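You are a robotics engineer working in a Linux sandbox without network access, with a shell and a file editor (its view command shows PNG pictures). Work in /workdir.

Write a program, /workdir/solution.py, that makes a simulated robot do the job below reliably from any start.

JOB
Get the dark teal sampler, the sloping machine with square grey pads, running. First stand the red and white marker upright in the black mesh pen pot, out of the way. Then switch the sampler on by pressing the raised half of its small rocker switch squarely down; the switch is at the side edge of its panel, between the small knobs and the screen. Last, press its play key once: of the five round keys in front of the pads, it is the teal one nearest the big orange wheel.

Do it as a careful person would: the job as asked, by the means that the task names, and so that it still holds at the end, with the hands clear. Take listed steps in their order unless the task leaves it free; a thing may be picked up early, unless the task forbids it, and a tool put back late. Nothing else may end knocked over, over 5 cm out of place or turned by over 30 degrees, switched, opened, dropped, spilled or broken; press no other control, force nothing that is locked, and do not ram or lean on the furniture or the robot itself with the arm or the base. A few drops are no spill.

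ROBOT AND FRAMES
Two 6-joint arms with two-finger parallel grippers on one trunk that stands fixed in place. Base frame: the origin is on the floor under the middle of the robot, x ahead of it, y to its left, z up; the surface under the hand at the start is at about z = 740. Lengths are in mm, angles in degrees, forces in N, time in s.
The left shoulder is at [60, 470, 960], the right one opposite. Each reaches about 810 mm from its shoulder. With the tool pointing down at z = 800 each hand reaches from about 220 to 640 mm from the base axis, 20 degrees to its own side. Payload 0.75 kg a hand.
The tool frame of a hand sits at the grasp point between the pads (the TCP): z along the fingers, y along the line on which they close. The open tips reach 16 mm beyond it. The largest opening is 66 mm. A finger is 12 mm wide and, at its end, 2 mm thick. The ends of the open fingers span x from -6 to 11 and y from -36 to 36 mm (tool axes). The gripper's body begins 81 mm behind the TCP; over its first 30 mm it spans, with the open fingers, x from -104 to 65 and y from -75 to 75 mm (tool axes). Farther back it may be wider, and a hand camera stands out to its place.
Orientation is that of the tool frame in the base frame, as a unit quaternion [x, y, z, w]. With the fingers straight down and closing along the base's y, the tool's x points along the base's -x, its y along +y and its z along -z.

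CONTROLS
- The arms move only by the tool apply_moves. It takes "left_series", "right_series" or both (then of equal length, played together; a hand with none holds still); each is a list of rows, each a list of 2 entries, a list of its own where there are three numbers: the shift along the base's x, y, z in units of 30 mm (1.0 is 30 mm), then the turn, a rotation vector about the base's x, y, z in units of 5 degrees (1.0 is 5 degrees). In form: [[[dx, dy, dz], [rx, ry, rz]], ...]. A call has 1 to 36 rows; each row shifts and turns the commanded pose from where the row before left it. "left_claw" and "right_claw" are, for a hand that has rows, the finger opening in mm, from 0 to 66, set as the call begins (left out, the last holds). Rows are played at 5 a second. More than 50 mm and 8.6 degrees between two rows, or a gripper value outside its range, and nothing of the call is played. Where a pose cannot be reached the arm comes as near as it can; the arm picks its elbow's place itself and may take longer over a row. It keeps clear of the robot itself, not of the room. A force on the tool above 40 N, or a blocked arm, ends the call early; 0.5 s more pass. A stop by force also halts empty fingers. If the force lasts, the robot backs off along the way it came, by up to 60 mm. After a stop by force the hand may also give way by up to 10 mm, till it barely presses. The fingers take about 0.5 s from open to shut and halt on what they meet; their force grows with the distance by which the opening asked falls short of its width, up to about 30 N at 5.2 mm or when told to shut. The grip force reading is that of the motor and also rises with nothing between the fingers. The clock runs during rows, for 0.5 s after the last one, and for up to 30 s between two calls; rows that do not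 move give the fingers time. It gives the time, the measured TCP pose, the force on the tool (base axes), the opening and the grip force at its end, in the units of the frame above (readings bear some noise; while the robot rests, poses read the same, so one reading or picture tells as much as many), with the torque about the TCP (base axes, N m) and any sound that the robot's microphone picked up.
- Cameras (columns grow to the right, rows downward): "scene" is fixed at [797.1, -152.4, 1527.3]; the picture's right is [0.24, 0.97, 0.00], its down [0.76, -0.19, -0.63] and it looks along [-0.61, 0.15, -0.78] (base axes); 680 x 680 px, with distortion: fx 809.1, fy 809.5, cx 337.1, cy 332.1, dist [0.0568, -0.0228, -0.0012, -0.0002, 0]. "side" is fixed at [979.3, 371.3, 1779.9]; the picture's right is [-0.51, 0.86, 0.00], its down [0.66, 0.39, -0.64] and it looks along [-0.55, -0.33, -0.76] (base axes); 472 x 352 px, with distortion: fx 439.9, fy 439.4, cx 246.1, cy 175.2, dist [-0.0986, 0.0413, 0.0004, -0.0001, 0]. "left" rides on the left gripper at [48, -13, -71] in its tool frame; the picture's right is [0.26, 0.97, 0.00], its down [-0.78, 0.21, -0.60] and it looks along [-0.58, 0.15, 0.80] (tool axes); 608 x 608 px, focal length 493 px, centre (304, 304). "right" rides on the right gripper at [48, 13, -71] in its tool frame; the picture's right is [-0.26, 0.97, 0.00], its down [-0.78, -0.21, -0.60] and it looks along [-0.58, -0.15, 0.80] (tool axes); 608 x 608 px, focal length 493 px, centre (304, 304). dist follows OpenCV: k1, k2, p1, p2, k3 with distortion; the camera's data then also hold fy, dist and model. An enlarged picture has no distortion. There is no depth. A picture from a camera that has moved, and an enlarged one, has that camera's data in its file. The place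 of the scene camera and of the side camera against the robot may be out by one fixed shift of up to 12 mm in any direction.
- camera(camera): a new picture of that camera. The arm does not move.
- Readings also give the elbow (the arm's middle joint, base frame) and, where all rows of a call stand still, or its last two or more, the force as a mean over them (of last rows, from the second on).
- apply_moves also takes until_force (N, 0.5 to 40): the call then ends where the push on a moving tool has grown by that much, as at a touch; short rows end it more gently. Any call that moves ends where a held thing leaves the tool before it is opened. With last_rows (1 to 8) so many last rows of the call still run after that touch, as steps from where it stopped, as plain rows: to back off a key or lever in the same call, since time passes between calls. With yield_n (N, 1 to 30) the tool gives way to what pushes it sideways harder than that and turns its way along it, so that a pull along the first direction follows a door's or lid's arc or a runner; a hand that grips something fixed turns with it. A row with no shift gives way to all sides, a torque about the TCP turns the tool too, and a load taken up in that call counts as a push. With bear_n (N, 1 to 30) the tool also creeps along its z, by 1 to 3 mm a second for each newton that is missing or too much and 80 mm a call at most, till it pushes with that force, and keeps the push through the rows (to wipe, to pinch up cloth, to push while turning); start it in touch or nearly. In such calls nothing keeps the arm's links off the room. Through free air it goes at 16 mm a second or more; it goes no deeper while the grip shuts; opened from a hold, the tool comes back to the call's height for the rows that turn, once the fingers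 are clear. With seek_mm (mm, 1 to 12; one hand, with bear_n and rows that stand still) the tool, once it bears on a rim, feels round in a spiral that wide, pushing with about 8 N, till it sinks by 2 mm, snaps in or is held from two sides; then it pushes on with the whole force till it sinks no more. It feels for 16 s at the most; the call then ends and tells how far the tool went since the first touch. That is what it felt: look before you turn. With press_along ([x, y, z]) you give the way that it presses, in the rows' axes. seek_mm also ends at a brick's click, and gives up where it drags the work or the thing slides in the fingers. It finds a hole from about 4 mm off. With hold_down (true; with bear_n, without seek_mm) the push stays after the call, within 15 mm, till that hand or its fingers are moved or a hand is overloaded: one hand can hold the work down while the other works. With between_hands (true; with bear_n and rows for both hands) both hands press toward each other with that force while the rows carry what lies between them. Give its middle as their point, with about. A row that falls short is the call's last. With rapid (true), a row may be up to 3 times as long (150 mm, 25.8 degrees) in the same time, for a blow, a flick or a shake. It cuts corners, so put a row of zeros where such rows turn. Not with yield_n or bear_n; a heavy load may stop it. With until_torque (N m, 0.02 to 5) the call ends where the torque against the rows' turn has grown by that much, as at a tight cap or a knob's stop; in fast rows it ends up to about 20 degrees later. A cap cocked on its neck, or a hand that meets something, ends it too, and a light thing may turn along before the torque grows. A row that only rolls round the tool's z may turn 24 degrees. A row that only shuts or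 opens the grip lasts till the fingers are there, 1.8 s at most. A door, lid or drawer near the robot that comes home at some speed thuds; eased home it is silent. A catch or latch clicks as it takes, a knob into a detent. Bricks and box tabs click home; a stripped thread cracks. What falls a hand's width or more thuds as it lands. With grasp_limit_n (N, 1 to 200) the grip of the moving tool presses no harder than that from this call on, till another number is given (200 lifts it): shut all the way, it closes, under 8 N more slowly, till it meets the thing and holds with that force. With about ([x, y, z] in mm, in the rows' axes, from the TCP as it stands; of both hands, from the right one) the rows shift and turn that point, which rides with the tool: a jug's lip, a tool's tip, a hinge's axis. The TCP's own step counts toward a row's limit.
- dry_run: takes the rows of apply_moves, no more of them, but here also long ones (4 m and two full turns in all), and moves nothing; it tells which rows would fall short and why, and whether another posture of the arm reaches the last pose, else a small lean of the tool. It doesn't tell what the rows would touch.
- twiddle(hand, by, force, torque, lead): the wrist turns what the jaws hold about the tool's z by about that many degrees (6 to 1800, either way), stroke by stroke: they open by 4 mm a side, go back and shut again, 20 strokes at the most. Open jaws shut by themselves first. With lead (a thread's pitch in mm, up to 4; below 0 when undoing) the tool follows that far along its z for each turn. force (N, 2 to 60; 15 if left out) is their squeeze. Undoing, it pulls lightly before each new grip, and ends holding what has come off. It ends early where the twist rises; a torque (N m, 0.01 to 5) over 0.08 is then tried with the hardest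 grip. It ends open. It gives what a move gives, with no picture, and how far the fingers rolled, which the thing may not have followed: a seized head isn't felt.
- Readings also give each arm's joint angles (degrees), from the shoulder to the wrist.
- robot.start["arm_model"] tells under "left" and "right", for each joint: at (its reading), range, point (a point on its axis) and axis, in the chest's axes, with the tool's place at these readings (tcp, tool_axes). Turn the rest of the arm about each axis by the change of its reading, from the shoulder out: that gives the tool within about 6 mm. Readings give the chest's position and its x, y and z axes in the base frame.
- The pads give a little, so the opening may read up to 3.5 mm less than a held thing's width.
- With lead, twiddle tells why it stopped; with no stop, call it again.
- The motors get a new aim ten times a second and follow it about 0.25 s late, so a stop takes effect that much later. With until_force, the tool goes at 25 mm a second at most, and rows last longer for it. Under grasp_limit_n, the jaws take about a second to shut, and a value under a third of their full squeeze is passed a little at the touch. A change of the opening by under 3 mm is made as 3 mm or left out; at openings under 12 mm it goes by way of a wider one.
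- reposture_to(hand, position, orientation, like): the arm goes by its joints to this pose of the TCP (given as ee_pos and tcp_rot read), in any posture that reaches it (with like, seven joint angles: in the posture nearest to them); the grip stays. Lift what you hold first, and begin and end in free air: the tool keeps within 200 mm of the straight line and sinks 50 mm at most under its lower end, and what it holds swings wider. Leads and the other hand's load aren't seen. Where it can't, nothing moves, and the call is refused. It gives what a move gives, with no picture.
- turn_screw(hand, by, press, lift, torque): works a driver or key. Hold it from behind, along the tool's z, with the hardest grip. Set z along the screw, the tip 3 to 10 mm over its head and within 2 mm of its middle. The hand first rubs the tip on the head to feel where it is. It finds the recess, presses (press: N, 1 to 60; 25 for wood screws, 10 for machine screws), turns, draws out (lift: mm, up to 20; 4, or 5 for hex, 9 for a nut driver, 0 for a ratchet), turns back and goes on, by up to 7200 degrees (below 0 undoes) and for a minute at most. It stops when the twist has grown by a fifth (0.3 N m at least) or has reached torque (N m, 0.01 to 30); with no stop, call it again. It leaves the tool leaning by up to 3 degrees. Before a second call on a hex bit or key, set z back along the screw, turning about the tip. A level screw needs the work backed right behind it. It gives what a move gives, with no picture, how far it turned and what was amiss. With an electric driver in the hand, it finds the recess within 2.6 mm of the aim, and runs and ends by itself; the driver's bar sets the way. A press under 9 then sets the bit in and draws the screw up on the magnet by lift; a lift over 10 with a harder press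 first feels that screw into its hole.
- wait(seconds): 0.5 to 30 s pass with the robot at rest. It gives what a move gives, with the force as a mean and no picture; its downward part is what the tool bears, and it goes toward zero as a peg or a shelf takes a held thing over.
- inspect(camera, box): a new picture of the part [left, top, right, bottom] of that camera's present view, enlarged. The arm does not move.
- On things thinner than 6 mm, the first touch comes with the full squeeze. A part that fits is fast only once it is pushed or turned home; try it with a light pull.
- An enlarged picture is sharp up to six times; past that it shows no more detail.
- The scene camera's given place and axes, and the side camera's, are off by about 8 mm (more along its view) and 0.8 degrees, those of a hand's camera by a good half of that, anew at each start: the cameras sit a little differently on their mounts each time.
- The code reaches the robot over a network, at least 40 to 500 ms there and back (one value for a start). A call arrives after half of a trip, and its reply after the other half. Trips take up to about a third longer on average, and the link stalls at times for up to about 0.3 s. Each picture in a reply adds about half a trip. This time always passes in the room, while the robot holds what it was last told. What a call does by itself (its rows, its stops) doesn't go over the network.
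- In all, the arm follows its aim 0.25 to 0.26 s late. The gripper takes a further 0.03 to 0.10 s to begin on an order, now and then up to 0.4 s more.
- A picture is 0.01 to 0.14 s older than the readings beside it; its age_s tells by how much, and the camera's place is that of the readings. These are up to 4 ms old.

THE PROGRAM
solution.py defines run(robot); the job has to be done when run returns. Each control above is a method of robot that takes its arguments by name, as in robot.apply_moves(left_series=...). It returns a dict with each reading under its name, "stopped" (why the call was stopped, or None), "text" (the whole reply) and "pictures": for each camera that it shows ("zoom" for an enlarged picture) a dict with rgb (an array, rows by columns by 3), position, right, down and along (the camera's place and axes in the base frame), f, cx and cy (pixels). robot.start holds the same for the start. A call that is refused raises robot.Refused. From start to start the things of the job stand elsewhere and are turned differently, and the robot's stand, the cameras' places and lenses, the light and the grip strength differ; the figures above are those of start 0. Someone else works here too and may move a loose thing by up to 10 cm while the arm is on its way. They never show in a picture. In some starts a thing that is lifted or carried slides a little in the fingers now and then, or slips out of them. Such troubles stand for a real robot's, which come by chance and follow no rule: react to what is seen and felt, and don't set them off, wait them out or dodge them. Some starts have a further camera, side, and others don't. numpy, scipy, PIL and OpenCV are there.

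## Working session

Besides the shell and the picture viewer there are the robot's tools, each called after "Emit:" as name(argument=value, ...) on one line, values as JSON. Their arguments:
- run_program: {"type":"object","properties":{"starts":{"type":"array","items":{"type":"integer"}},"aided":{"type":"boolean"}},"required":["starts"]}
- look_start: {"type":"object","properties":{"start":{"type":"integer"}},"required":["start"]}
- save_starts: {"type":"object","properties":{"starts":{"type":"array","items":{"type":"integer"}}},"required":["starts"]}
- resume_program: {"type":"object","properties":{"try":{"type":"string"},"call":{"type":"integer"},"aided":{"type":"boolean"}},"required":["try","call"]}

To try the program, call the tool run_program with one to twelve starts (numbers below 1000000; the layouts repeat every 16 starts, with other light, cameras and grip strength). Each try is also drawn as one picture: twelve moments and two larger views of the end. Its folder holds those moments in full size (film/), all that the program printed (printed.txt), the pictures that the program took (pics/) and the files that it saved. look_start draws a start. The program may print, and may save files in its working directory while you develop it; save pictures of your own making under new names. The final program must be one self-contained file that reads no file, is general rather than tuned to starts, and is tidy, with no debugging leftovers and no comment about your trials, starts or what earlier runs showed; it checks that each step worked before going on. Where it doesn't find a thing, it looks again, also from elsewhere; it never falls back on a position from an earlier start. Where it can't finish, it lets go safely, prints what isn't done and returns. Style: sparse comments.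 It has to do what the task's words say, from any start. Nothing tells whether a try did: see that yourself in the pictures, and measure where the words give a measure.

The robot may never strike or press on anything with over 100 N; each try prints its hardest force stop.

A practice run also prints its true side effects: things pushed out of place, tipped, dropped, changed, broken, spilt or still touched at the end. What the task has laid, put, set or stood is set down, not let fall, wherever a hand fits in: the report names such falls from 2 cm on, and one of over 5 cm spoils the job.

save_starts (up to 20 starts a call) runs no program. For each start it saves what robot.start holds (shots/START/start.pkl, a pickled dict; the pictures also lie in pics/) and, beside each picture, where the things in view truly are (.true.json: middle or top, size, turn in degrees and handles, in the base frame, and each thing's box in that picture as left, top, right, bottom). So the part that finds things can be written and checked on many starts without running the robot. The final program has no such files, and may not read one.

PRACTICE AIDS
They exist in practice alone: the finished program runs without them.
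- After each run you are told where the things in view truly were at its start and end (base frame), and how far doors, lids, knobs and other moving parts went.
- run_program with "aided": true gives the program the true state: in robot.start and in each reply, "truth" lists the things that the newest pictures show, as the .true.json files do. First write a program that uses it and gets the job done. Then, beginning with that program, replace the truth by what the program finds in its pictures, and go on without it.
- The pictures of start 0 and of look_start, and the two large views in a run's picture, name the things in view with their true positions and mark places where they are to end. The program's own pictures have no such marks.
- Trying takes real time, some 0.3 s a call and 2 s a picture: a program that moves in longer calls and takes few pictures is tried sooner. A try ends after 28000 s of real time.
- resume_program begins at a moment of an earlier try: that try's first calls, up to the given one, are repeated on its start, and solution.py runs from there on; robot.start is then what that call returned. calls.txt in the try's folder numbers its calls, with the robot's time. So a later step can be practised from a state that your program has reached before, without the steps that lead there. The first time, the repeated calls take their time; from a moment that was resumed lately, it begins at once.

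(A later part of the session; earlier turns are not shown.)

```bash
cd /workdir && ls && ls dev src && cp -r src dev/src_v4 && wc -l src/*.py && cat build.sh && cat src/10_base.py src/20_panel.py
```

```text
build.sh
dev
pics
runs
shots
solution.py
src
start0
view
dev:
ba.py
cam.py
cover.py
e1.py
e2.py
e3.py
e4.py
err.py
err2.py
f1.py
f2.py
f3.py
fake.py
fing.py
fr.py
fr2.py
fr3.py
g.py
g2.py
g3.py
held.pkl
held.py
held2.py
held3.py
hv.py
hv2.py
hv3.py
hv4.py
hv5.py
k1.py
k2.py
ka.py
kin.py
lag.py
lg.py
lift.py
lying.pkl
m1.py
m2.py
montage.py
n.sh
panel.py
paths.py
pics.py
ref.pkl
scr.py
show.py
spy.py
src_v1
src_v2
src_v3
st.py
t1.py
t2.py
t3.py
t4.py
t5.py
t6.py
t7.py
t8.py
truth.py
x1.py
x2.py
x3.py
x4.py
xlib.py
y1.py

src:
10_base.py
20_panel.py
30_things.py
40_arm.py
45_plans.py
50_job.py
  170 src/10_base.py
  128 src/20_panel.py
  143 src/30_things.py
  362 src/40_arm.py
  115 src/45_plans.py
  350 src/50_job.py
 1268 total
#!/bin/bash
# usage: build.sh [extra dev files]
cd /workdir; cat src/*.py "$@" > solution.py; python3 -m py_compile solution.py && rm -rf __pycache__; wc -l solution.py
"""Stand the marker in the pen pot, switch the sampler on and press its play key.

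Lengths are in mm and angles in radians. Each arm calibrates its joints and its camera on
the sampler's panel and on its own fingertips, and then works from what that camera sees.
"""
from contextlib import suppress
from itertools import chain, product

import cv2
import numpy as np
from scipy.optimize import least_squares, minimize
from scipy.spatial import cKDTree
from scipy.spatial.transform import Rotation

DEG = np.pi / 180
UP = np.array([0.0, 0.0, 1.0])
TABLE_GUESS, REACH = 740.0, 680.0

MARKER_LENGTH, MARKER_RADIUS = 135.0, 9.0
# Red tail, white barrel and red cap, each as places along the marker with their radii
MARKER_PARTS = [((-67.5, 8.2), (-59.5, 8.2)), ((-59.5, 8.2), (21.5, 8.2)), ((21.5, 8.5), (62, 8.9), (67.5, 7))]
POT_RADIUS, POT_HEIGHT, POT_FLOOR = 40.0, 98.0, 4.0
GLASS_RADIUS, GLASS_HEIGHT = 45.0, 120.0

# Panel frame: origin on the panel under the switch, x to the screen, z out of the panel.
PANEL_SLOPE, PANEL_HEIGHT = 5.75 * DEG, 78.0
ROCKER = np.array([6.0, 0.0, 8.0])
PLAY_KEY = np.array([-140.0, -170.0, 5.4])
SCREEN = np.array([(x, y, 0.95 * (x - 33)) for x in range(48, 74, 4) for y in range(-240, -59, 10)])
SCREEN_SIGHT = np.array([0.0, -150.0, 15.0])
# Ways to press, as cost, forward tilt and sideways lean. A key bounces least under a fingertip's corner.
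ROCKER_STYLES = [(0.6 * np.hypot(*way), *way) for way in product(range(0, 46, 4), range(-24, 25, 6))]
KEY_STYLES = [(0, 25, 21), (8, 15, 25), (11, -15, 25), (18, 35, 15)]
# Keys, pads, knobs and wheel: x, y, half width, corner radius, foot z, top z
CONTROLS = np.array(
    [(x, y, r, r, 0.4, 3.3) for x, r in ((-141, 5.8), (-115, 5.6)) for y in (-59, -81, -103, -125)]
    + [(5, y, 5.6, 5.6, 0.5, 3.4) for y in (-72, -98, -124)]
    + [(-140, -170 - 40 * i, 8.75, 8.75, 0.3, 5.35) for i in range(5)]
    + [(x, -170 - 40 * i, 16.45, 8.7, 0.3, 6.0) for x in (0, -45, -90) for i in range(5)]
    + [(x, y, 6.65, 6.65, 20.8, 20.8) for x, y in ((-60, 0), (-60, -37), (-10, -37))]
    + [(-123, -17, 15.55, 15.55, 16.9, 16.9)], float)
CONTROL_CENTRES = np.c_[CONTROLS[:, :2], CONTROLS[:, 4:6].mean(1)]
PADS = CONTROL_CENTRES[CONTROLS[:, 2] > CONTROLS[:, 3]]
LANDMARKS = CONTROLS[:, 1] > -150  # the pads repeat, so only these tell one row from the next
PANEL_MIDDLE = np.array([-80.0, -110.0, 0.0])
# Solids as lowest corner, highest corner and rise along x: the body, its knobs and sliders,
# the screen, the hull of the side cheek, and all that stands behind.
SAMPLER_SOLIDS = [((-198, -380, -99), (110, 35, 6), 0), ((-150, -135, 0), (-48, 12, 22), 0),
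                  ((-50, -135, 0), (2, -25, 22), 0), ((30, -380, -99), (110, 35, -22), 0.95),
                  ((-195, 19, -99), (110, 35, 39), 0.18), ((105, -999, -99), (999, 120, 330), 0)]

# The robot: the edge of its stand (base frame) and its hand (tool frame; finger y from the pad).
STAND_FRONT, STAND_TOP = 180.0, 833.0
HAND_BOXES = [[(-20, -75, -100), (20, 75, -76)], [(-38, -22, -135), (20, 22, -100)],
              [(-112, -25, -140), (-62, 25, -92)], [(40, -28, -92), (68, 28, -65)],
              [(-32, -32, -235), (32, 32, -135)]]
HAND = np.array([p for low, high in HAND_BOXES
                 for p in product(*(np.linspace(a, b, 2 + (b - a) // 30) for a, b in zip(low, high)))])
FINGER_SECTIONS = np.array([list(product(*section)) for section in (
    [(-1.5, 8.1), (0, 2.2), (15.4,)], [(-9, 13.7), (2, 10.8), (-4,)], [(-27, 27), (7, 22), (-50,)])])
CARRIAGE = np.array([(x, y, z) for x, z in ((-45, -72), (20, -65)) for y in (13, 22)])
FINGER_TIP = FINGER_SECTIONS[0]
FINGER_SHANK = np.linspace(FINGER_SECTIONS[1], FINGER_SECTIONS[2], 8).reshape(-1, 3)
FINGER_HULL = np.r_[FINGER_TIP, FINGER_SHANK, CARRIAGE]
FINGER_EDGES = np.array([[(8.15, 2.65, 15.35), (12.15, 10.77, -4)], [(8.15, 0, 15.35), (-1.45, -0.1, 15.3)],
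                         [(-1.45, -0.1, 15.3), (-12.35, 2.96, -14)]])
WIDE, AJAR = 66.0, 42.0
NO_POINTS = np.zeros((0, 3))
STILL = [[0, 0, 0], [0, 0, 0]]


class Unfinished(Exception):
    """A step that cannot be completed."""


class Lost(Exception):
    """The marker is not where it was: moved on the desk, or slipped from the fingers."""


def unit(v):
    v = np.asarray(v, float)
    return v / np.linalg.norm(v, axis=-1, keepdims=True)


def rot(vector):
    return cv2.Rodrigues(np.asarray(vector, float))[0]


def rotvec(matrix):
    return Rotation.from_matrix(matrix).as_rotvec()


def heading(angle):
    return np.stack([np.cos(angle), np.sin(angle), np.zeros_like(angle, dtype=float)], -1)


def frame(z, x):
    """Axes with the given z, and x as near to the given one as it can be."""
    z = unit(z)
    x = unit(x - z * (x @ z))
    return np.c_[x, np.cross(z, x), z]


def panel_axes(yaw):
    return rot(yaw * UP) @ rot([0, -PANEL_SLOPE, 0])


def sample(image, uv):
    """Bilinear values of an image at pixel places of any shape; NaN outside it."""
    flat = np.nan_to_num(uv.reshape(-1, 2), nan=-9).clip(-9, 9999).astype(np.float32)
    rows = np.resize(flat, (len(flat) // 1024 + 1, 1024, 2))
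    values = cv2.remap(image, rows, None, cv2.INTER_LINEAR, borderValue=(np.nan,) * 4)
    return values.reshape(-1, *image.shape[2:])[:len(flat)].reshape(uv.shape[:-1] + image.shape[2:])


class View:
    """A picture with its camera's place and lens."""

    def __init__(self, picture):
        self.rgb = np.asarray(picture["rgb"])[..., :3].astype(np.float32)
        self.position = np.array(picture["position"], float)
        self.axes = Rotation.from_matrix(np.c_[picture["right"], picture["down"], picture["along"]]).as_matrix()
        self.f = picture["f"]
        self.lens = np.array([[self.f, 0, picture["cx"]], [0, picture.get("fy", self.f), picture["cy"]], [0, 0, 1]])
        self.dist = np.array(picture.get("dist", np.zeros(5)), float)
        self.colour = cv2.GaussianBlur(self.rgb, (0, 0), 1.0)
        self.tone = np.log(self.colour @ np.float32([0.25, 0.5, 0.25]) + 8)
        self.hidden = np.zeros(self.tone.shape, np.uint8)

    def pixels(self, local):
        with np.errstate(all="ignore"):
            n = local[..., :2] / local[..., 2:]
            r2 = (n ** 2).sum(-1, keepdims=True)
            n = np.where((local[..., 2:] > 1) & (r2 < 1.5), n * (1 + self.dist[0] * r2 + self.dist[1] * r2 ** 2), np.nan)
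        return n * np.diag(self.lens)[:2] + self.lens[:2, 2]

    def project(self, points):
        return self.pixels((points - self.position) @ self.axes)

    def at(self, image, points):
        return sample(image, self.project(points))

    def fill(self, image, points, value):
        """Paint the outline of a convex solid into an image."""
        uv = self.project(points)
        uv = uv[np.isfinite(uv[:, 0])].clip(-3000, 3000)
        if len(uv):
            cv2.fillConvexPoly(image, cv2.convexHull((16 * uv).astype(np.int32)), value, shift=4)

    def hide(self, solids):
        mask = np.zeros_like(self.hidden)
        for points in solids:
            self.fill(mask, points, 1)
        self.hidden |= cv2.dilate(mask, np.ones((15, 15), np.uint8))

    def shown(self):
        return np.where(self.hidden, np.float32(np.nan), self.tone)

    def rays(self, uv):
        n = cv2.undistortPoints(np.array(uv, float).reshape(-1, 1, 2), self.lens, self.dist)[:, 0]
        return unit(np.c_[n, np.ones(len(n))] @ self.axes.T)

    def red(self, least=0.27):
        """Redness from 0 to 1. Glare leaves a red thing only pink, and wood is too yellow to count."""
        r, g, b = self.colour.transpose(2, 0, 1) + 6
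        return np.clip(0.5 + ((r - g - np.maximum(g - b, (b - g) / 2)) / r - least) / 0.16, 0, 1)

    def yellow(self):
        r, g, b = self.colour.transpose(2, 0, 1) + 4
        return ((g > 1.7 * b) & (r < 1.4 * g) & (r > 0.9 * g) & (g > 50)).astype(np.float32)


# ---------------------------------------------------------------- the sampler's panel

def bright_blobs(view):
    """Column, row and radius of each bright, convex patch that holds over several thresholds."""
    tone = cv2.GaussianBlur(view.tone, (0, 0), 0.8)
    found = []
    for level in np.arange(np.percentile(tone, 5), tone.max(), 0.07):
        for line in cv2.findContours((tone > level).astype(np.uint8), cv2.RETR_LIST, cv2.CHAIN_APPROX_NONE)[0]:
            if not 12 <= len(line) <= 700 or cv2.contourArea(line, True) > -14:
                continue
            m = cv2.moments(line)
            area = m["m00"]
            ellipse = 4 * np.pi * np.sqrt(max(m["mu20"] * m["mu02"] - m["mu11"] ** 2, 0)) / area
            whole = line.min() > 0 and (line[:, 0].max(0) < np.array(tone.shape[::-1]) - 1).all()
            if whole and area > 0.9 * ellipse and area > 0.88 * cv2.contourArea(cv2.convexHull(line)):
                found.append((m["m10"] / area, m["m01"] / area, np.sqrt(area / np.pi) + 0.5))
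    found, blobs = np.array(found).reshape(-1, 3), []
    while len(found):
        same = (np.hypot(*(found - found[-1])[:, :2].T) < 0.6 * found[:, 2]) & (found[:, 2] < 2.2 * found[-1, 2] + 2)
        if same.sum() >= 3:
            blobs.append(np.median(found[same], 0))
        found = found[~same]
    return np.array(blobs).reshape(-1, 3)


def panel_guesses(view, blobs, height):
    """Rough poses of the panel from pairs of blobs, with the controls that each one explains."""
    rays = view.rays(blobs[:, :2])
    steep = np.maximum(-rays[:, 2], 0.05)
    reach = (view.position[2] - height) / steep
    seen = (view.position + rays * reach[:, None]) @ [1, 1j, 0]
    radius = blobs[:, 2] * reach / view.f * (rays @ view.axes[:, 2]) ** 1.5 / np.sqrt(steep)
    size = CONTROLS[:, 2] * np.where(CONTROLS[:, 3] < CONTROLS[:, 2], 1.19, 1.08)
    alike = (np.abs(np.log(radius[:, None] / size)) < 0.33) & (steep[:, None] > 0.2)
    known = CONTROLS[:, :2] @ [1, 1j]
    i, j = np.nonzero(np.triu(np.abs(np.abs(seen[:, None] - seen) - 70) < 40))
    a, b = np.nonzero(np.abs(np.abs(known[:, None] - known) - 65) < 35)
    scale = (seen[j] - seen[i])[:, None] / (known[b] - known[a])
    m, n = np.nonzero(alike[i][:, a] & alike[j][:, b] & (np.abs(np.log(np.abs(scale))) < 0.2))
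    scale, middle, place = scale[m, n], (known[a] + known[b])[n] / 2, (seen[i] + seen[j])[m] / 2
    origin = place - scale * middle
    expected = scale[:, None] * known + origin[:, None]
    gap, nearest = cKDTree(np.c_[seen.real, seen.imag]).query(np.stack([expected.real, expected.imag], -1))
    slack = 5 + 0.07 * np.abs(known - middle[:, None])
    votes = alike[nearest, np.arange(len(known))] * np.clip(1 - (gap / slack) ** 2, 0, 1)
    order = np.argsort(-votes.sum(1))
    for _ in range(25):
        if not len(order):
            return
        h = order[0]
        order = order[(np.abs(origin[order] - origin[h]) > 15) | (np.abs(scale[order] - scale[h]) > 0.15)]
        turn = view.axes.T @ panel_axes(np.angle(scale[h]))
        spot = ([place[h].real, place[h].imag, height] - view.position) @ view.axes / abs(scale[h])
        yield turn, spot - turn @ [middle[h].real, middle[h].imag, 3], votes[h] > 0.2, nearest[h], alike


def match_panel(view, height):
    """The pose of the panel in the camera's axes that puts the most controls on blobs."""
    blobs = bright_blobs(view)
    if len(blobs) < 8:
        return None
    tree, best, most = cKDTree(blobs[:, :2]), None, 7
    for guess, shift, used, nearest, alike in panel_guesses(view, blobs, height):
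        turn = guess
        for slack in (7, 5, 4, 3, 2.2):
            if used.sum() < 5:
                break
            _, spin, shift = cv2.solvePnP(CONTROL_CENTRES[used], blobs[nearest[used], :2].copy(), view.lens, view.dist,
                                          rotvec(turn).reshape(3, 1), shift.reshape(3, 1).copy(), True)
            turn, shift = rot(spin), shift.ravel()
            local = CONTROL_CENTRES @ turn.T + shift
            gap, nearest = tree.query(np.nan_to_num(view.pixels(local), nan=-1e4))
            used = (gap * np.abs(local[:, 2]) / view.f < slack) & alike[nearest, np.arange(len(local))]
        if used.sum() > most and used[LANDMARKS].sum() > 4 and np.linalg.norm(rotvec(turn @ guess.T)) < 0.3:
            best, most = (turn, shift), used.sum()
    return best


def edge_steps(image, uv, normal, reach):
    """Offset and height of the steepest fall in brightness along each normal, within reach."""
    along = np.linspace(-1, 1, 41) * np.reshape(reach, (-1, 1)) + np.zeros((len(uv), 1))
    across = normal[:, None, ::-1] * [1.5, -1.5]
    fall = np.nan_to_num(sum(
        sign * sample(image, uv[:, None] + (along - 1.2 * sign)[..., None] * normal[:, None] + k * across)
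        for sign in (1, -1) for k in (-1, 0, 1)) / 3)
    rows, peak = np.arange(len(uv)), fall[:, 1:-1].argmax(1) + 1
    before, top, after = (fall[rows, peak + k] for k in (-1, 0, 1))
    between = np.clip(0.5 * (before - after) / np.minimum(before - 2 * top + after, -1e-6), -1, 1)
    return along[rows, peak] + between * reach / 20, np.where((top >= before) & (top >= after), top, 0)


def fit_panel(view, turn, shift):
    """The pose fitted to the outlines of the controls, and the middle of those that were seen."""
    ring = heading(np.arange(24) * np.pi / 12 + 0.13)
    half, corner, foot, top = CONTROLS[:, 2:6].T[..., None]
    points = CONTROL_CENTRES[:, None] + (half - corner)[..., None] * np.sign(ring) + corner[..., None] * ring
    points[..., 2] = np.where(((-turn.T @ shift - points) * ring).sum(-1) > 0, foot, top)
    points, tangents = points.reshape(-1, 3), np.tile(np.cross(UP, ring), (len(CONTROLS), 1))
    for reach in (2.5, 1.8, 1.2, 1.2):
        local = points @ turn.T + shift
        uv = view.pixels(local)
        normal = unit(view.pixels(local + 0.1 * tangents @ turn.T) - uv)[:, ::-1] * [-1, 1]
        span = np.clip(reach * view.f / np.maximum(local[:, 2], 1), 2.5, 30)
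        offset, height = edge_steps(view.tone, uv, normal, span)
        good = height.reshape(len(CONTROLS), -1) > 0.12
        seen = good.mean(1) > 0.45
        if seen.sum() < 8:
            return None
        good = (good & seen[:, None]).ravel()
        edge, normal, span = (uv + offset[:, None] * normal)[good], normal[good], span[good]
        for _ in range(4):
            local = points[good] @ turn.T + shift
            misfit = ((view.pixels(local) - edge) * normal).sum(1)
            slope = np.c_[normal, -(normal * local[:, :2]).sum(1) / local[:, 2]] * view.f / local[:, 2:]
            slope = np.c_[np.cross(local, slope), slope]
            weighted = slope.T / (1 + (misfit / (0.3 * span)) ** 2)
            step = np.nan_to_num(-np.linalg.solve(weighted @ slope + 1e-6 * np.eye(6), weighted @ misfit))
            turn, shift = rot(step[:3]) @ turn, rot(step[:3]) @ shift + step[3:]
    if not np.median(np.abs(misfit) / span) < 0.2:
        return None
    return turn, shift, CONTROL_CENTRES[seen].mean(0)


def find_panel(view, table):
    pose = match_panel(view, table + PANEL_HEIGHT - 6)
    return pose and fit_panel(view, *pose)
```

```bash
cd /workdir && cat src/30_things.py src/40_arm.py
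```

```text
# ---------------------------------------------------------------- loose things

def table_grid(step, z):
    x, y = np.meshgrid(np.arange(130, 760, step), np.arange(-650, 650, step), indexing="ij")
    return np.stack([x, y, np.full(x.shape, z)], -1).astype(float)


def patches(view, mask, z, step, least):
    """The mask's connected patches as points on a level plane, of at least that area."""
    grid = table_grid(step, z)
    flat = (view.at(mask, grid) > 0.5).astype(np.uint8)
    flat = cv2.morphologyEx(flat, cv2.MORPH_CLOSE, np.ones((4, 4), np.uint8), anchor=(1, 1))
    count, labels, stats, _ = cv2.connectedComponentsWithStats(flat)
    return [grid[labels == i] for i in range(1, count) if stats[i, 4] * step ** 2 >= least]


def find_marker(view, table):
    """Tail end and cap end of the marker where it lies whole in view, else None."""
    reds = [p for p in patches(view, view.red(), table + MARKER_RADIUS, 1.5, 50) if len(p) < 1100]
    best, best_misfit = None, np.inf
    for cap, tail in product(reds, reds):
        apart = cap.mean(0) - tail.mean(0)
        if len(cap) < max(1.3 * len(tail), 180) or not 85 < np.linalg.norm(apart) < 128:
            continue
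        axis = unit(apart)
        across = np.cross(UP, axis)
        top, collar = np.percentile(cap @ axis, (99, 1))
        bottom = np.percentile(tail @ axis, 2)
        centre = cap.mean(0) + axis * ((top + bottom) / 2 - cap.mean(0) @ axis)
        barrel = view.at(view.colour, centre + np.arange(-45, 10, 4)[:, None] * axis)
        lid = view.at(view.colour, cap)
        white = np.nan_to_num(barrel[:, 1] / np.nanmedian(lid[:, 1])) > 1.7
        misfit = max(abs(top - bottom - MARKER_LENGTH) / 20, abs(top - collar - 48) / 16,
                     abs(np.std(cap @ across) - 5.5) / 4)
        if white.mean() > 0.7 and misfit < min(1, best_misfit):
            best, best_misfit = centre + np.outer([-0.5, 0.5], MARKER_LENGTH * axis), misfit
    return best


def marker_parts(ends):
    """Points on the outlines of the tail, the barrel and the cap of a marker with these ends."""
    axis = unit(ends[1] - ends[0])
    ring = heading(np.arange(20) * np.pi / 10) @ frame(axis, np.eye(3)[np.abs(axis).argmin()]).T
    return [np.concatenate([ends.mean(0) + s * axis + r * ring for s, r in part]) for part in MARKER_PARTS]


def draw_marker(view, ends):
    """For each pixel, what a marker with these ends would show there: nothing, tail, barrel or cap as 0 to 3."""
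    image = np.zeros_like(view.hidden)
    far_to_near = 1 if (view.position - ends.mean(0)) @ (ends[1] - ends[0]) > 0 else -1
    for part, points in list(enumerate(marker_parts(ends), 1))[::far_to_near]:
        view.fill(image, points, part)
    return image.ravel()


def fit_marker(view, ends, backed, others=()):
    """The ends fitted to the picture, hardly moving in the backed direction, and the match from -1 to 1.

    Tail and cap count alike, but glare may wash out the one that shows smaller. Other first guesses may be given.
    """
    axis = unit(ends[1] - ends[0])
    ways = np.array([axis, unit(np.cross(backed, axis)), backed])
    moves = np.array([np.outer(share, ways[i]).ravel() for share, i in
                      (((1, 1), 0), ((1, 0), 1), ((0, 1), 1), ((1, 0), 2), ((0, 1), 2))])
    spread = np.array([6, 6, 6, 1.5, 1.5])
    red = np.maximum(2 * view.red(0.21) - 1, np.float32(0.7) * view.hidden - 1).ravel()
    areas = np.bincount(draw_marker(view, ends), minlength=4).clip(300)
    tail, cap = (red.clip(-0.2), red) if areas[1] < areas[3] else (red, red.clip(-0.2))
    evidence = np.array([0 * red, tail, -red.clip(0), cap])

    def moved(x):
        new = ends + (x @ moves).reshape(2, 3)
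        return new.mean(0) + np.outer([-0.5, 0.5], MARKER_LENGTH * unit(new[1] - new[0]))

    def match(x):
        image = draw_marker(view, moved(x))
        pixels = np.flatnonzero(image > 0)
        parts = image[pixels]
        return (np.bincount(parts, evidence[parts, pixels], 4) / np.bincount(parts, None, 4).clip(areas)).sum() / 2

    def cost(x):
        return 0.03 * np.log1p((x / spread) ** 2).sum() - match(x)

    def refine(x):
        for size in (0.6, 0.25):
            simplex = x + size * np.r_[np.zeros((1, 5)), np.diag(spread)]
            x = minimize(cost, x, method="Nelder-Mead", options=dict(initial_simplex=simplex, xatol=0.2, fatol=2e-3)).x
        return x

    guesses = (np.array([ends, *others]) - ends).reshape(-1, 6) @ np.linalg.pinv(moves)
    best = min(map(refine, sorted(guesses, key=cost)[:3]), key=cost)
    return moved(best), match(best)


def find_glasses(view, table):
    """Places of all yellow patches that could be a glass of juice."""
    return [patch.mean(0) for patch in patches(view, view.yellow(), table + 45, 3, 2500) if len(patch) < 1600]


def pot_score(view, places):
    """How much a dark rim over a dark base, with see-through mesh between, shows at each place."""
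    def share(contrast, low, high):
        seen = np.isfinite(contrast).sum(1).clip(16)
        return (np.nansum(contrast.clip(low, high), 1) / seen / high).clip(0)

    tone, ring = view.shown(), heading(np.arange(28) * np.pi / 14)
    inner, wire, outer = (view.at(tone, places[:, None] + (POT_HEIGHT - 1.5) * UP + r * ring) for r in (33, 38.5, 44))
    base, around = (view.at(tone, places[:, None] + 3 * UP + r * ring) for r in (27, 44))
    edge, mesh = share(outer - wire, -0.3, 0.4), share(np.minimum(inner, outer) - wire, 0, 0.25)
    return np.cbrt(edge * mesh * share(around - base, -0.3, 0.5))


def find_pot(view, table, near=0 * UP, within=REACH):
    """Foot of the pot's axis and the score of that place."""
    places = table_grid(4, table).reshape(-1, 3)
    places = places[np.linalg.norm((places - near)[:, :2], axis=1) < within]
    places = places[view.at(view.tone, places) < np.percentile(view.tone, 85) - 0.3]
    if not len(places):
        return None, 0.0
    rough = places[np.argsort(-pot_score(view, places))[:40]]
    fine = np.array([(x, y, 0) for x, y in product(range(-3, 4), repeat=2)])
    places = (rough[:, None] + fine).reshape(-1, 3)
    score = pot_score(view, places)
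    return places[score.argmax()], float(score.max())


def stands_in_pot(views, pot):
    """Whether all views agree on a red end at the marker's height over the pot."""
    spots = pot + np.array([(x, y, 0) for x, y in product(range(-60, 61, 2), repeat=2) if np.hypot(x, y) < 60])
    reds = [view.red() for view in views]
    areas = [4 * np.all([view.at(red, spots + height * UP) > 0.5 for view, red in zip(views, reds)], 0).sum()
             for height in POT_FLOOR + MARKER_LENGTH - np.arange(3, 20, 4)]
    return max(areas) > 90


def screen_glow(view, desk):
    """How much brighter the sampler's screen is than its grey pads; 0 where either is out of sight."""
    screen, pads = (view.at(view.shown(), desk.on_panel(points)) for points in (SCREEN, PADS))
    if min(np.isfinite(screen).mean(), np.isfinite(pads).mean()) < 0.3:
        return 0.0
    return np.nanmedian(screen) - np.nanmedian(pads)


# ---------------------------------------------------------------- desk and arms

class Desk:
    """What is known of the sampler and of the tall things near it."""

    def __init__(self):
        self.table = TABLE_GUESS
        self.origin = self.axes = self.yaw = self.pot = None
        self.glasses = []

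    def set_sampler(self, origin, yaw):
        self.origin, self.yaw, self.axes = origin, yaw, panel_axes(yaw)
        self.table = origin[2] - PANEL_HEIGHT

    def on_panel(self, points):
        return self.origin + points @ self.axes.T

    def room(self, points):
        """The least gap between these points and anything solid."""
        height = points[:, 2] - self.table
        gaps = [height, np.maximum(points[:, 0] - STAND_FRONT, points[:, 2] - STAND_TOP)]
        cylinders = [(glass, GLASS_RADIUS + 15, GLASS_HEIGHT) for glass in self.glasses]
        if self.pot is not None:
            cylinders.append((self.pot, POT_RADIUS, POT_HEIGHT))
        for foot, radius, top in cylinders:
            gaps.append(np.maximum(np.linalg.norm((points - foot)[:, :2], axis=1) - radius, height - top))
        if self.origin is not None:
            local = (points - self.origin) @ self.axes
            for low, high, rise in SAMPLER_SOLIDS:
                sheared = local - rise * local[:, :1] * UP
                gaps.append(np.maximum(low - local, sheared - high).max(1))
        return np.min(gaps)


def both_fingers(points, opening):
    points = points + [0, opening / 2, 0]
    return np.r_[points, points * [1, -1, 1]]


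def between(start, end, step):
    """Evenly spaced points after start and up to end, no coordinate changing by more than step."""
    return np.linspace(start, end, 1 + max(1, int(np.ceil(np.max(np.abs(end - start) / step)))))[1:]


class Arm:
    """One arm and its camera. Postures are true joint angles: the readings plus their offsets."""

    LEVERS = np.array([600, 600, 450, 200, 250, 150])
    ERROR_SPREAD = np.r_[[2.5 * DEG] * 6, [0.7 * DEG] * 3, [5.0] * 3]
    DRAWN_IN = np.array([0, -15, 105, 0, 0, 0]) * DEG
    # A stretched arm reads its friction as a great force unless shoulder and elbow pull back in turn.
    FOLD = np.array([(0, -19, -1, 0, 0, 0), (0, -17, 22, 0, 0, 0)]) * DEG

    def __init__(self, robot, side, desk):
        self.robot, self.side, self.desk = robot, side, desk
        start = robot.start
        model, view = start["arm_model"][side], View(start["pictures"][side])
        chest, trunk = np.array(start["chest position"]), np.transpose(start["chest axes"])
        self.jointed = [low < high for low, high in model["range"]]
        self.zero, self.limits = (np.array(model[key])[self.jointed] * DEG for key in ("at", "range"))
        self.spins = unit(np.array(model["axis"])[self.jointed] @ trunk.T)
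        self.pivots = np.array(model["point"])[self.jointed] @ trunk.T + chest
        self.shoulder = self.pivots[1]
        position = chest + trunk @ model["tcp"]
        axes = Rotation.from_matrix(trunk @ np.transpose(model["tool_axes"])).as_matrix()
        self.tool = position, axes
        self.mount = (view.position - position) @ axes, axes.T @ view.axes
        self.errors = np.zeros(12)  # joint offsets, then the turn and shift of the camera
        self.sightings, self.finger_marks = [], None
        self.read, self.aim, self.anchored = self.zero, self.zero, False
        self.claw, self.opening, self.load = WIDE, start[side + "_opening"], NO_POINTS
        self.clicks = 0
        # Per joint, the aim leads the reading by a sag and by friction in the sense of its last move.
        self.lag = np.array([(0, 0.17), (-1.7, 1.3), (-0.3, 0.4), (0, 0.15), (0, 0.17), (0, 0.18)]) * DEG
        self.doubt = np.array([np.diag([0.5, 0.25]) ** 2 * band ** 2 for band in self.lag[:, 1]])
        self.sense = np.zeros(6)

    @property
    def posture(self):
        return self.read + self.errors[:6]

    def chain(self, q):
        """Position and axes of the tool, and each joint's point and axis."""
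        turn, shift, pivots, spins = np.eye(3), np.zeros(3), [], []
        for pivot, spin, angle in zip(self.pivots, self.spins, q - self.zero):
            pivots.append(turn @ pivot + shift)
            spins.append(turn @ spin)
            turn = turn @ rot(spin * angle)
            shift = pivots[-1] - turn @ pivot
        return turn @ self.tool[0] + shift, turn @ self.tool[1], np.array(pivots), np.array(spins)

    def pose(self, q=None):
        return self.chain(self.posture if q is None else q)[:2]

    def invert(self, position, axes, q):
        for _ in range(40):
            at, turned, pivots, spins = self.chain(q)
            miss = np.r_[position - at, 200 * rotvec(axes @ turned.T)]
            if miss @ miss < 1e-4:
                return q
            slope = np.c_[np.cross(spins, at - pivots), 200 * spins]
            step = np.linalg.solve(slope @ slope.T + 2 * np.eye(6), slope @ miss)
            q = q + step * min(1, 0.4 / np.abs(step).max())
        return None

    def solve(self, position, axes):
        """The elbow-up posture for a pose, if it keeps off the joints' limits and straight positions."""
        wrist = position + axes @ self.tool[1].T @ (self.pivots[4] - self.tool[0])
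        longest = np.linalg.norm(self.pivots[2] - self.shoulder) + np.linalg.norm(self.pivots[4] - self.pivots[2])
        q = self.invert(position, axes, self.zero) if np.linalg.norm(wrist - self.shoulder) < longest else None
        if q is None:
            return None
        if np.sin(q[4]) < 0:
            q = q * [1, 1, 1, 1, -1, 1] + [0, 0, 0, np.pi, 0, np.pi]
        q = (q + np.pi) % (2 * np.pi) - np.pi
        low, high = self.limits.T + [[5 * DEG], [-5 * DEG]] + self.errors[:6]
        return q if (q > low).all() and (q < high).all() and q[2] > 32 * DEG and q[4] > 14 * DEG else None

    def clearance(self, q, opening, extra=NO_POINTS):
        """The hand's least gap to the desk and to its own arm; the fingertips count only as extra points."""
        position, axes, pivots, _ = self.chain(q)
        local = np.r_[HAND, both_fingers(FINGER_SHANK, opening), extra]
        points = position + local @ axes.T
        column = np.linalg.norm((points - self.shoulder)[:, :2], axis=1).min() - 130
        front, back = points[local[:, 2] > -134] - pivots[4], unit(pivots[2] - pivots[4])
        forearm = front - np.maximum(front @ back, 0)[:, None] * back
        return min(self.desk.room(points), column, 3 * (np.linalg.norm(forearm, axis=1).min() - 35))

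    def gap(self, q):
        """The clearance with the fingertips and with what they hold."""
        return self.clearance(q, self.claw, np.r_[both_fingers(FINGER_TIP, self.claw), self.load])

    def route(self, goal):
        """A way through the joints to a posture, lifted or drawn in as far as needed, and slower with a load."""
        start, step = self.posture, np.minimum(26 / self.LEVERS, 5.5 * DEG) * (0.6 if len(self.load) else 1)
        lead = [start] + [start + bend for bend in self.FOLD if start[2] < min(50 * DEG, goal[2] - 15 * DEG)]
        enough = min(30, self.gap(start) - 3, self.gap(goal) - 3)
        ends, best = np.array([lead[-1], goal]), (-np.inf, None)
        lifted = [ends - [0, lift * DEG, 0, 0, 0, 0] for lift in (4, 8, 14, 22, 32)]
        drawn_in = [ends + (self.DRAWN_IN - ends) * [0, part, part, 0, 0, 0] for part in (0.3, 0.6, 1)]
        for detour in [[], *lifted, *drawn_in]:
            corners = [*lead, *detour, goal]
            path = np.concatenate([between(a, b, step) for a, b in zip(corners, corners[1:])])
            best = max(best, (min(map(self.gap, path)), path), key=lambda way: way[0])
            if best[0] >= enough:
                break
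        if best[0] < min(0, self.gap(start) - 3):
            raise Unfinished(f"the {self.side} arm has no free way")
        return best[1]

    def straight(self, position, axes, step):
        """The postures on the tool's straight way to a pose."""
        path, (start, turned) = [self.posture], self.pose()
        turn = rotvec(axes @ turned.T)
        count = 1 + int(max(np.linalg.norm(position - start) / step, np.linalg.norm(turn) / (4 * DEG)))
        for part in np.arange(1, count + 1) / count:
            path.append(self.invert(start + part * (position - start), rot(part * turn) @ turned, path[-1]))
            if path[-1] is None:
                raise Unfinished(f"the {self.side} arm cannot reach so far")
        return path[1:]

    def take(self, reply):
        """Keep the readings of a reply, and tell why the call was stopped, if it was."""
        rough = np.array(reply[self.side + "_joint angles"])[self.jointed] * DEG
        axes = Rotation.from_quat(reply[self.side + "_tcp_rot"]).as_matrix()
        fine = self.invert(np.array(reply[self.side + "_ee_pos"]), axes, rough)
        self.read = rough if fine is None else fine
        self.opening = reply[self.side + "_opening"]
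        self.clicks += sum(line.count("click") for line in reply["text"].splitlines() if line.startswith("heard"))
        return reply["stopped"]

    def play(self, rows):
        return self.take(self.robot.apply_moves(**{self.side + "_series": rows, self.side + "_claw": self.claw}))

    def grip(self, opening):
        self.claw = float(opening)
        self.play([STILL] * 4)

    def release(self):
        self.load = NO_POINTS
        self.grip(AJAR)

    def check_hold(self):
        if len(self.load) and self.opening < 11:
            self.load = NO_POINTS
            raise Lost

    def anchor(self):
        """Rows only shift the commanded pose, so set it to a known one that leaves the arm where it is."""
        self.aim, self.sense = self.read + self.lags(self.read, 0), np.zeros(6)
        (position, axes), like = self.pose(self.aim), np.zeros(len(self.jointed))
        like[self.jointed] = self.read / DEG
        with suppress(self.robot.Refused):
            self.anchored = not self.take(self.robot.reposture_to(
                hand=self.side, position=position.tolist(), like=like.tolist(),
                orientation=Rotation.from_matrix(axes).as_quat().tolist()))

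    def lag_weights(self, q, sense):
        """The shoulder's sag and friction grow with the reach."""
        load = np.ones(6)
        load[1] = np.linalg.norm((self.chain(q)[2][4] - self.shoulder)[:2]) / 600
        return np.c_[load, load * sense]

    def lags(self, q, sense):
        return (self.lag * self.lag_weights(q, sense)).sum(1)

    def learn_lag(self, moved):
        for j, weights in enumerate(self.lag_weights(self.read, self.sense)):
            size = self.lag[j, 1]
            self.doubt[j] += np.diag([0.3, 0.1]) ** 2 * size ** 2 * min(0.15 + moved / 150, 1.5)
            if abs(self.sense[j]) == 1:
                spread = self.doubt[j] @ weights
                gain = spread / (weights @ spread + (0.05 * size + 0.12 * DEG) ** 2)
                self.lag[j] += gain * (self.aim[j] - self.read[j] - weights @ self.lag[j])
                self.lag[j, 1] = max(self.lag[j, 1], 0.08 * DEG)
                self.doubt[j] -= np.outer(gain, spread)

    def follow(self, path, free=True):
        """Play a list of postures and tell why it was stopped, if it was. Free moves refine the lag."""
        aims, before, last = [self.aim], self.read, self.posture
        for q in path:
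            self.sense, last = np.clip(self.sense + (q - last) / (0.15 * DEG), -1, 1), q
            aim = q - self.errors[:6] + self.lags(q, self.sense)
            (p, a), (p_next, a_next) = self.pose(aims[-1]), self.pose(aim)
            parts = max(np.linalg.norm(p_next - p) / 42, np.linalg.norm(rotvec(a_next @ a.T)) / (7.5 * DEG))
            aims += list(np.linspace(aims[-1], aim, 2 + int(parts))[1:])
        self.aim, poses = aims[-1], [self.pose(aim) for aim in aims]
        rows = [[((p_next - p) / 30).tolist(), (rotvec(a_next @ a.T) / (5 * DEG)).tolist()]
                for (p, a), (p_next, a_next) in zip(poses, poses[1:])] + [STILL]
        for first in range(0, len(rows), 36):
            stopped = self.play(rows[first:first + 36])
            if stopped:
                self.anchored = False
                break
        self.check_hold()
        if free and self.anchored:
            self.learn_lag(np.abs(self.read - before) @ self.LEVERS)
        return stopped

    def move(self, way, free=True):
        """Follow the way that a function gives, anew after a stop, which friction alone can cause."""
        for _ in range(6):
            if not self.anchored:
                self.anchor()
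            stopped = self.follow(way(), free)
            if not stopped:
                return
        raise Unfinished(f"the {self.side} arm is held up ({stopped})")

    def travel(self, goal):
        if goal is None:
            raise Unfinished(f"the {self.side} arm cannot reach so far")
        self.move(lambda: self.route(goal))

    def line(self, position, axes, step=15, free=True):
        self.move(lambda: self.straight(position, axes, step), free)

    def settle(self, position, axes, slack, along=UP):
        """Repeat a straight move till the tool is within the slack across and along a direction."""
        for _ in range(7):
            self.line(position, axes)
            miss = self.pose()[0] - position
            if np.linalg.norm(np.cross(miss, along)) < slack[0] and abs(miss @ along) < slack[1]:
                return

    def poise(self, position, axes, normal):
        """Come to rest just over a place. Steps that all go down leave the friction as it will be in a push."""
        for slack in (1.8, 2.2, 2.6, 3, 3.5):
            self.travel(self.solve(position + 50 * normal, axes))
            for height in (33, 19, 8):
                self.line(position + height * normal, axes)
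            miss = self.pose()[0] - position
            if np.linalg.norm(np.cross(miss, normal)) < slack:
                return
        raise Unfinished(f"the {self.side} hand does not get into place")

    def park(self):
        place = self.shoulder * [1, 0.95, 1] + [270, 0, 125]
        if np.linalg.norm(self.pose()[0] - place) > 70:
            self.travel(self.solve(place, frame(-UP, self.shoulder - place)))

    def camera(self, read, errors):
        position, axes = self.pose(read + errors[:6])
        return position + axes @ (self.mount[0] + errors[9:]), axes @ rot(errors[6:9]) @ self.mount[1]

    def look(self):
        """A picture from the hand, with the camera's place put right."""
        view = View(self.robot.camera(camera=self.side)["pictures"][self.side])
        axes = view.axes @ self.mount[1].T
        read = self.invert(view.position - axes @ self.mount[0], axes, self.read)
        self.read = self.read if read is None else read
        view.position, view.axes = self.camera(self.read, self.errors)
        position, axes = self.pose()
        view.hide(np.split(position + both_fingers(FINGER_HULL, self.opening) @ axes.T, 2))
        return view

    def viewpoints(self, target, distance):
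        """Postures that show the target between the open fingers, or beside their load, with the line of sight."""
        out = unit((target - self.shoulder) * [1, 1, 0])
        spot = [0.3 * np.sign(self.mount[0][1]), -0.42, 1] if len(self.load) else [0, -0.17, 1]
        found = []
        for tilt, swing, roll in product((-25, 0, 20, 40, 58), (-22, 0, 22), range(-160, 161, 40)):
            axes = rot(np.cross(out, UP) * tilt * DEG) @ rot(out * swing * DEG) @ frame(-UP, -out) @ rot(roll * DEG * UP)
            sight = axes @ self.mount[1] @ unit(spot)
            q = self.solve(target - distance * sight - axes @ self.mount[0], axes) if sight[2] < -0.5 else None
            if q is not None and q[2] > 40 * DEG and self.gap(q) > 45:
                found.append((q, sight))
        return found

    def look_at(self, target, distance, seen_from=()):
        """Look steeply at a target, from a posture unlike those given; None if there is none."""
        def cost(viewpoint):
            q, sight = viewpoint
            novelty = min([np.linalg.norm((q - other) * [1, 1.5, 1, 1.5, 1.5, 0.5]) for other in seen_from] + [1.6])
            return np.arccos(-sight[2]) + 0.15 * np.abs(q - self.posture).max() - novelty

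        if not len(self.load):
            self.claw = WIDE
        viewpoints = self.viewpoints(target, distance) or self.viewpoints(target, distance + 90)
        if not viewpoints:
            return None
        self.travel(min(viewpoints, key=cost)[0])
        return self.look()

    def in_camera(self, points, errors):
        """Tool points in the camera's axes."""
        return (points - self.mount[0] - errors[9:]) @ rot(errors[6:9]) @ self.mount[1]

    def mark_fingers(self, view):
        """Keep the outlines of the open fingertips, if they show against a bright ground."""
        part = np.linspace(0.1, 0.9, 9)[:, None]
        way = np.repeat(FINGER_EDGES[:, 1] - FINGER_EDGES[:, 0], 9, 0)
        line = np.repeat(FINGER_EDGES[:, 0], 9, 0) + np.tile(part, (3, 1)) * way
        points, ahead, inside = (both_fingers(p, self.opening) for p in (line, line + 0.01 * way, 0 * line + [2, 4, -4]))
        uv, ahead, inside = (view.pixels(self.in_camera(p, self.errors)) for p in (points, ahead, inside))
        normal = unit(ahead - uv)[:, ::-1] * [1, -1]
        normal *= np.sign(((inside - uv) * normal).sum(1))[:, None]
        shifts = np.array(list(product(range(-90, 91, 2), repeat=2)))
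        for finger in np.split(np.arange(len(uv)), 2):
            outer, inner = (sample(view.tone, uv[finger] + shifts[:, None] + d * normal[finger]) for d in (-4, 4))
            uv[finger] += shifts[np.nan_to_num(outer - inner).clip(-0.2, 0.6).sum(1).argmax()]
        offset, height = edge_steps(view.tone, uv, normal, 7)
        good = height > 0.25
        if good.reshape(6, 9).sum(1).min() >= 5:
            self.finger_marks = points[good], view.rays(uv + offset[:, None] * normal)[good] @ view.axes, normal[good]
        return self.finger_marks is not None

    def misfits(self, errors, origin, yaw):
        """How badly these errors and this sampler pose explain all that the camera has seen."""
        parts = [errors / self.ERROR_SPREAD]
        if self.finger_marks:
            points, rays, normal = self.finger_marks
            local = self.in_camera(points, errors)
            parts.append(250 * ((local / local[:, 2:] - rays / rays[:, 2:])[:, :2] * normal).sum(1))
        for read, turn, shift, middle in self.sightings:
            position, axes = self.camera(read, errors)
            local = turn @ middle + shift
            parts.append((position + axes @ local - origin - panel_axes(yaw) @ middle) / (0.002 * np.linalg.norm(local)))
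            parts.append(rotvec(axes @ turn @ panel_axes(yaw).T) / (0.2 * DEG))
        return np.concatenate(parts)
```

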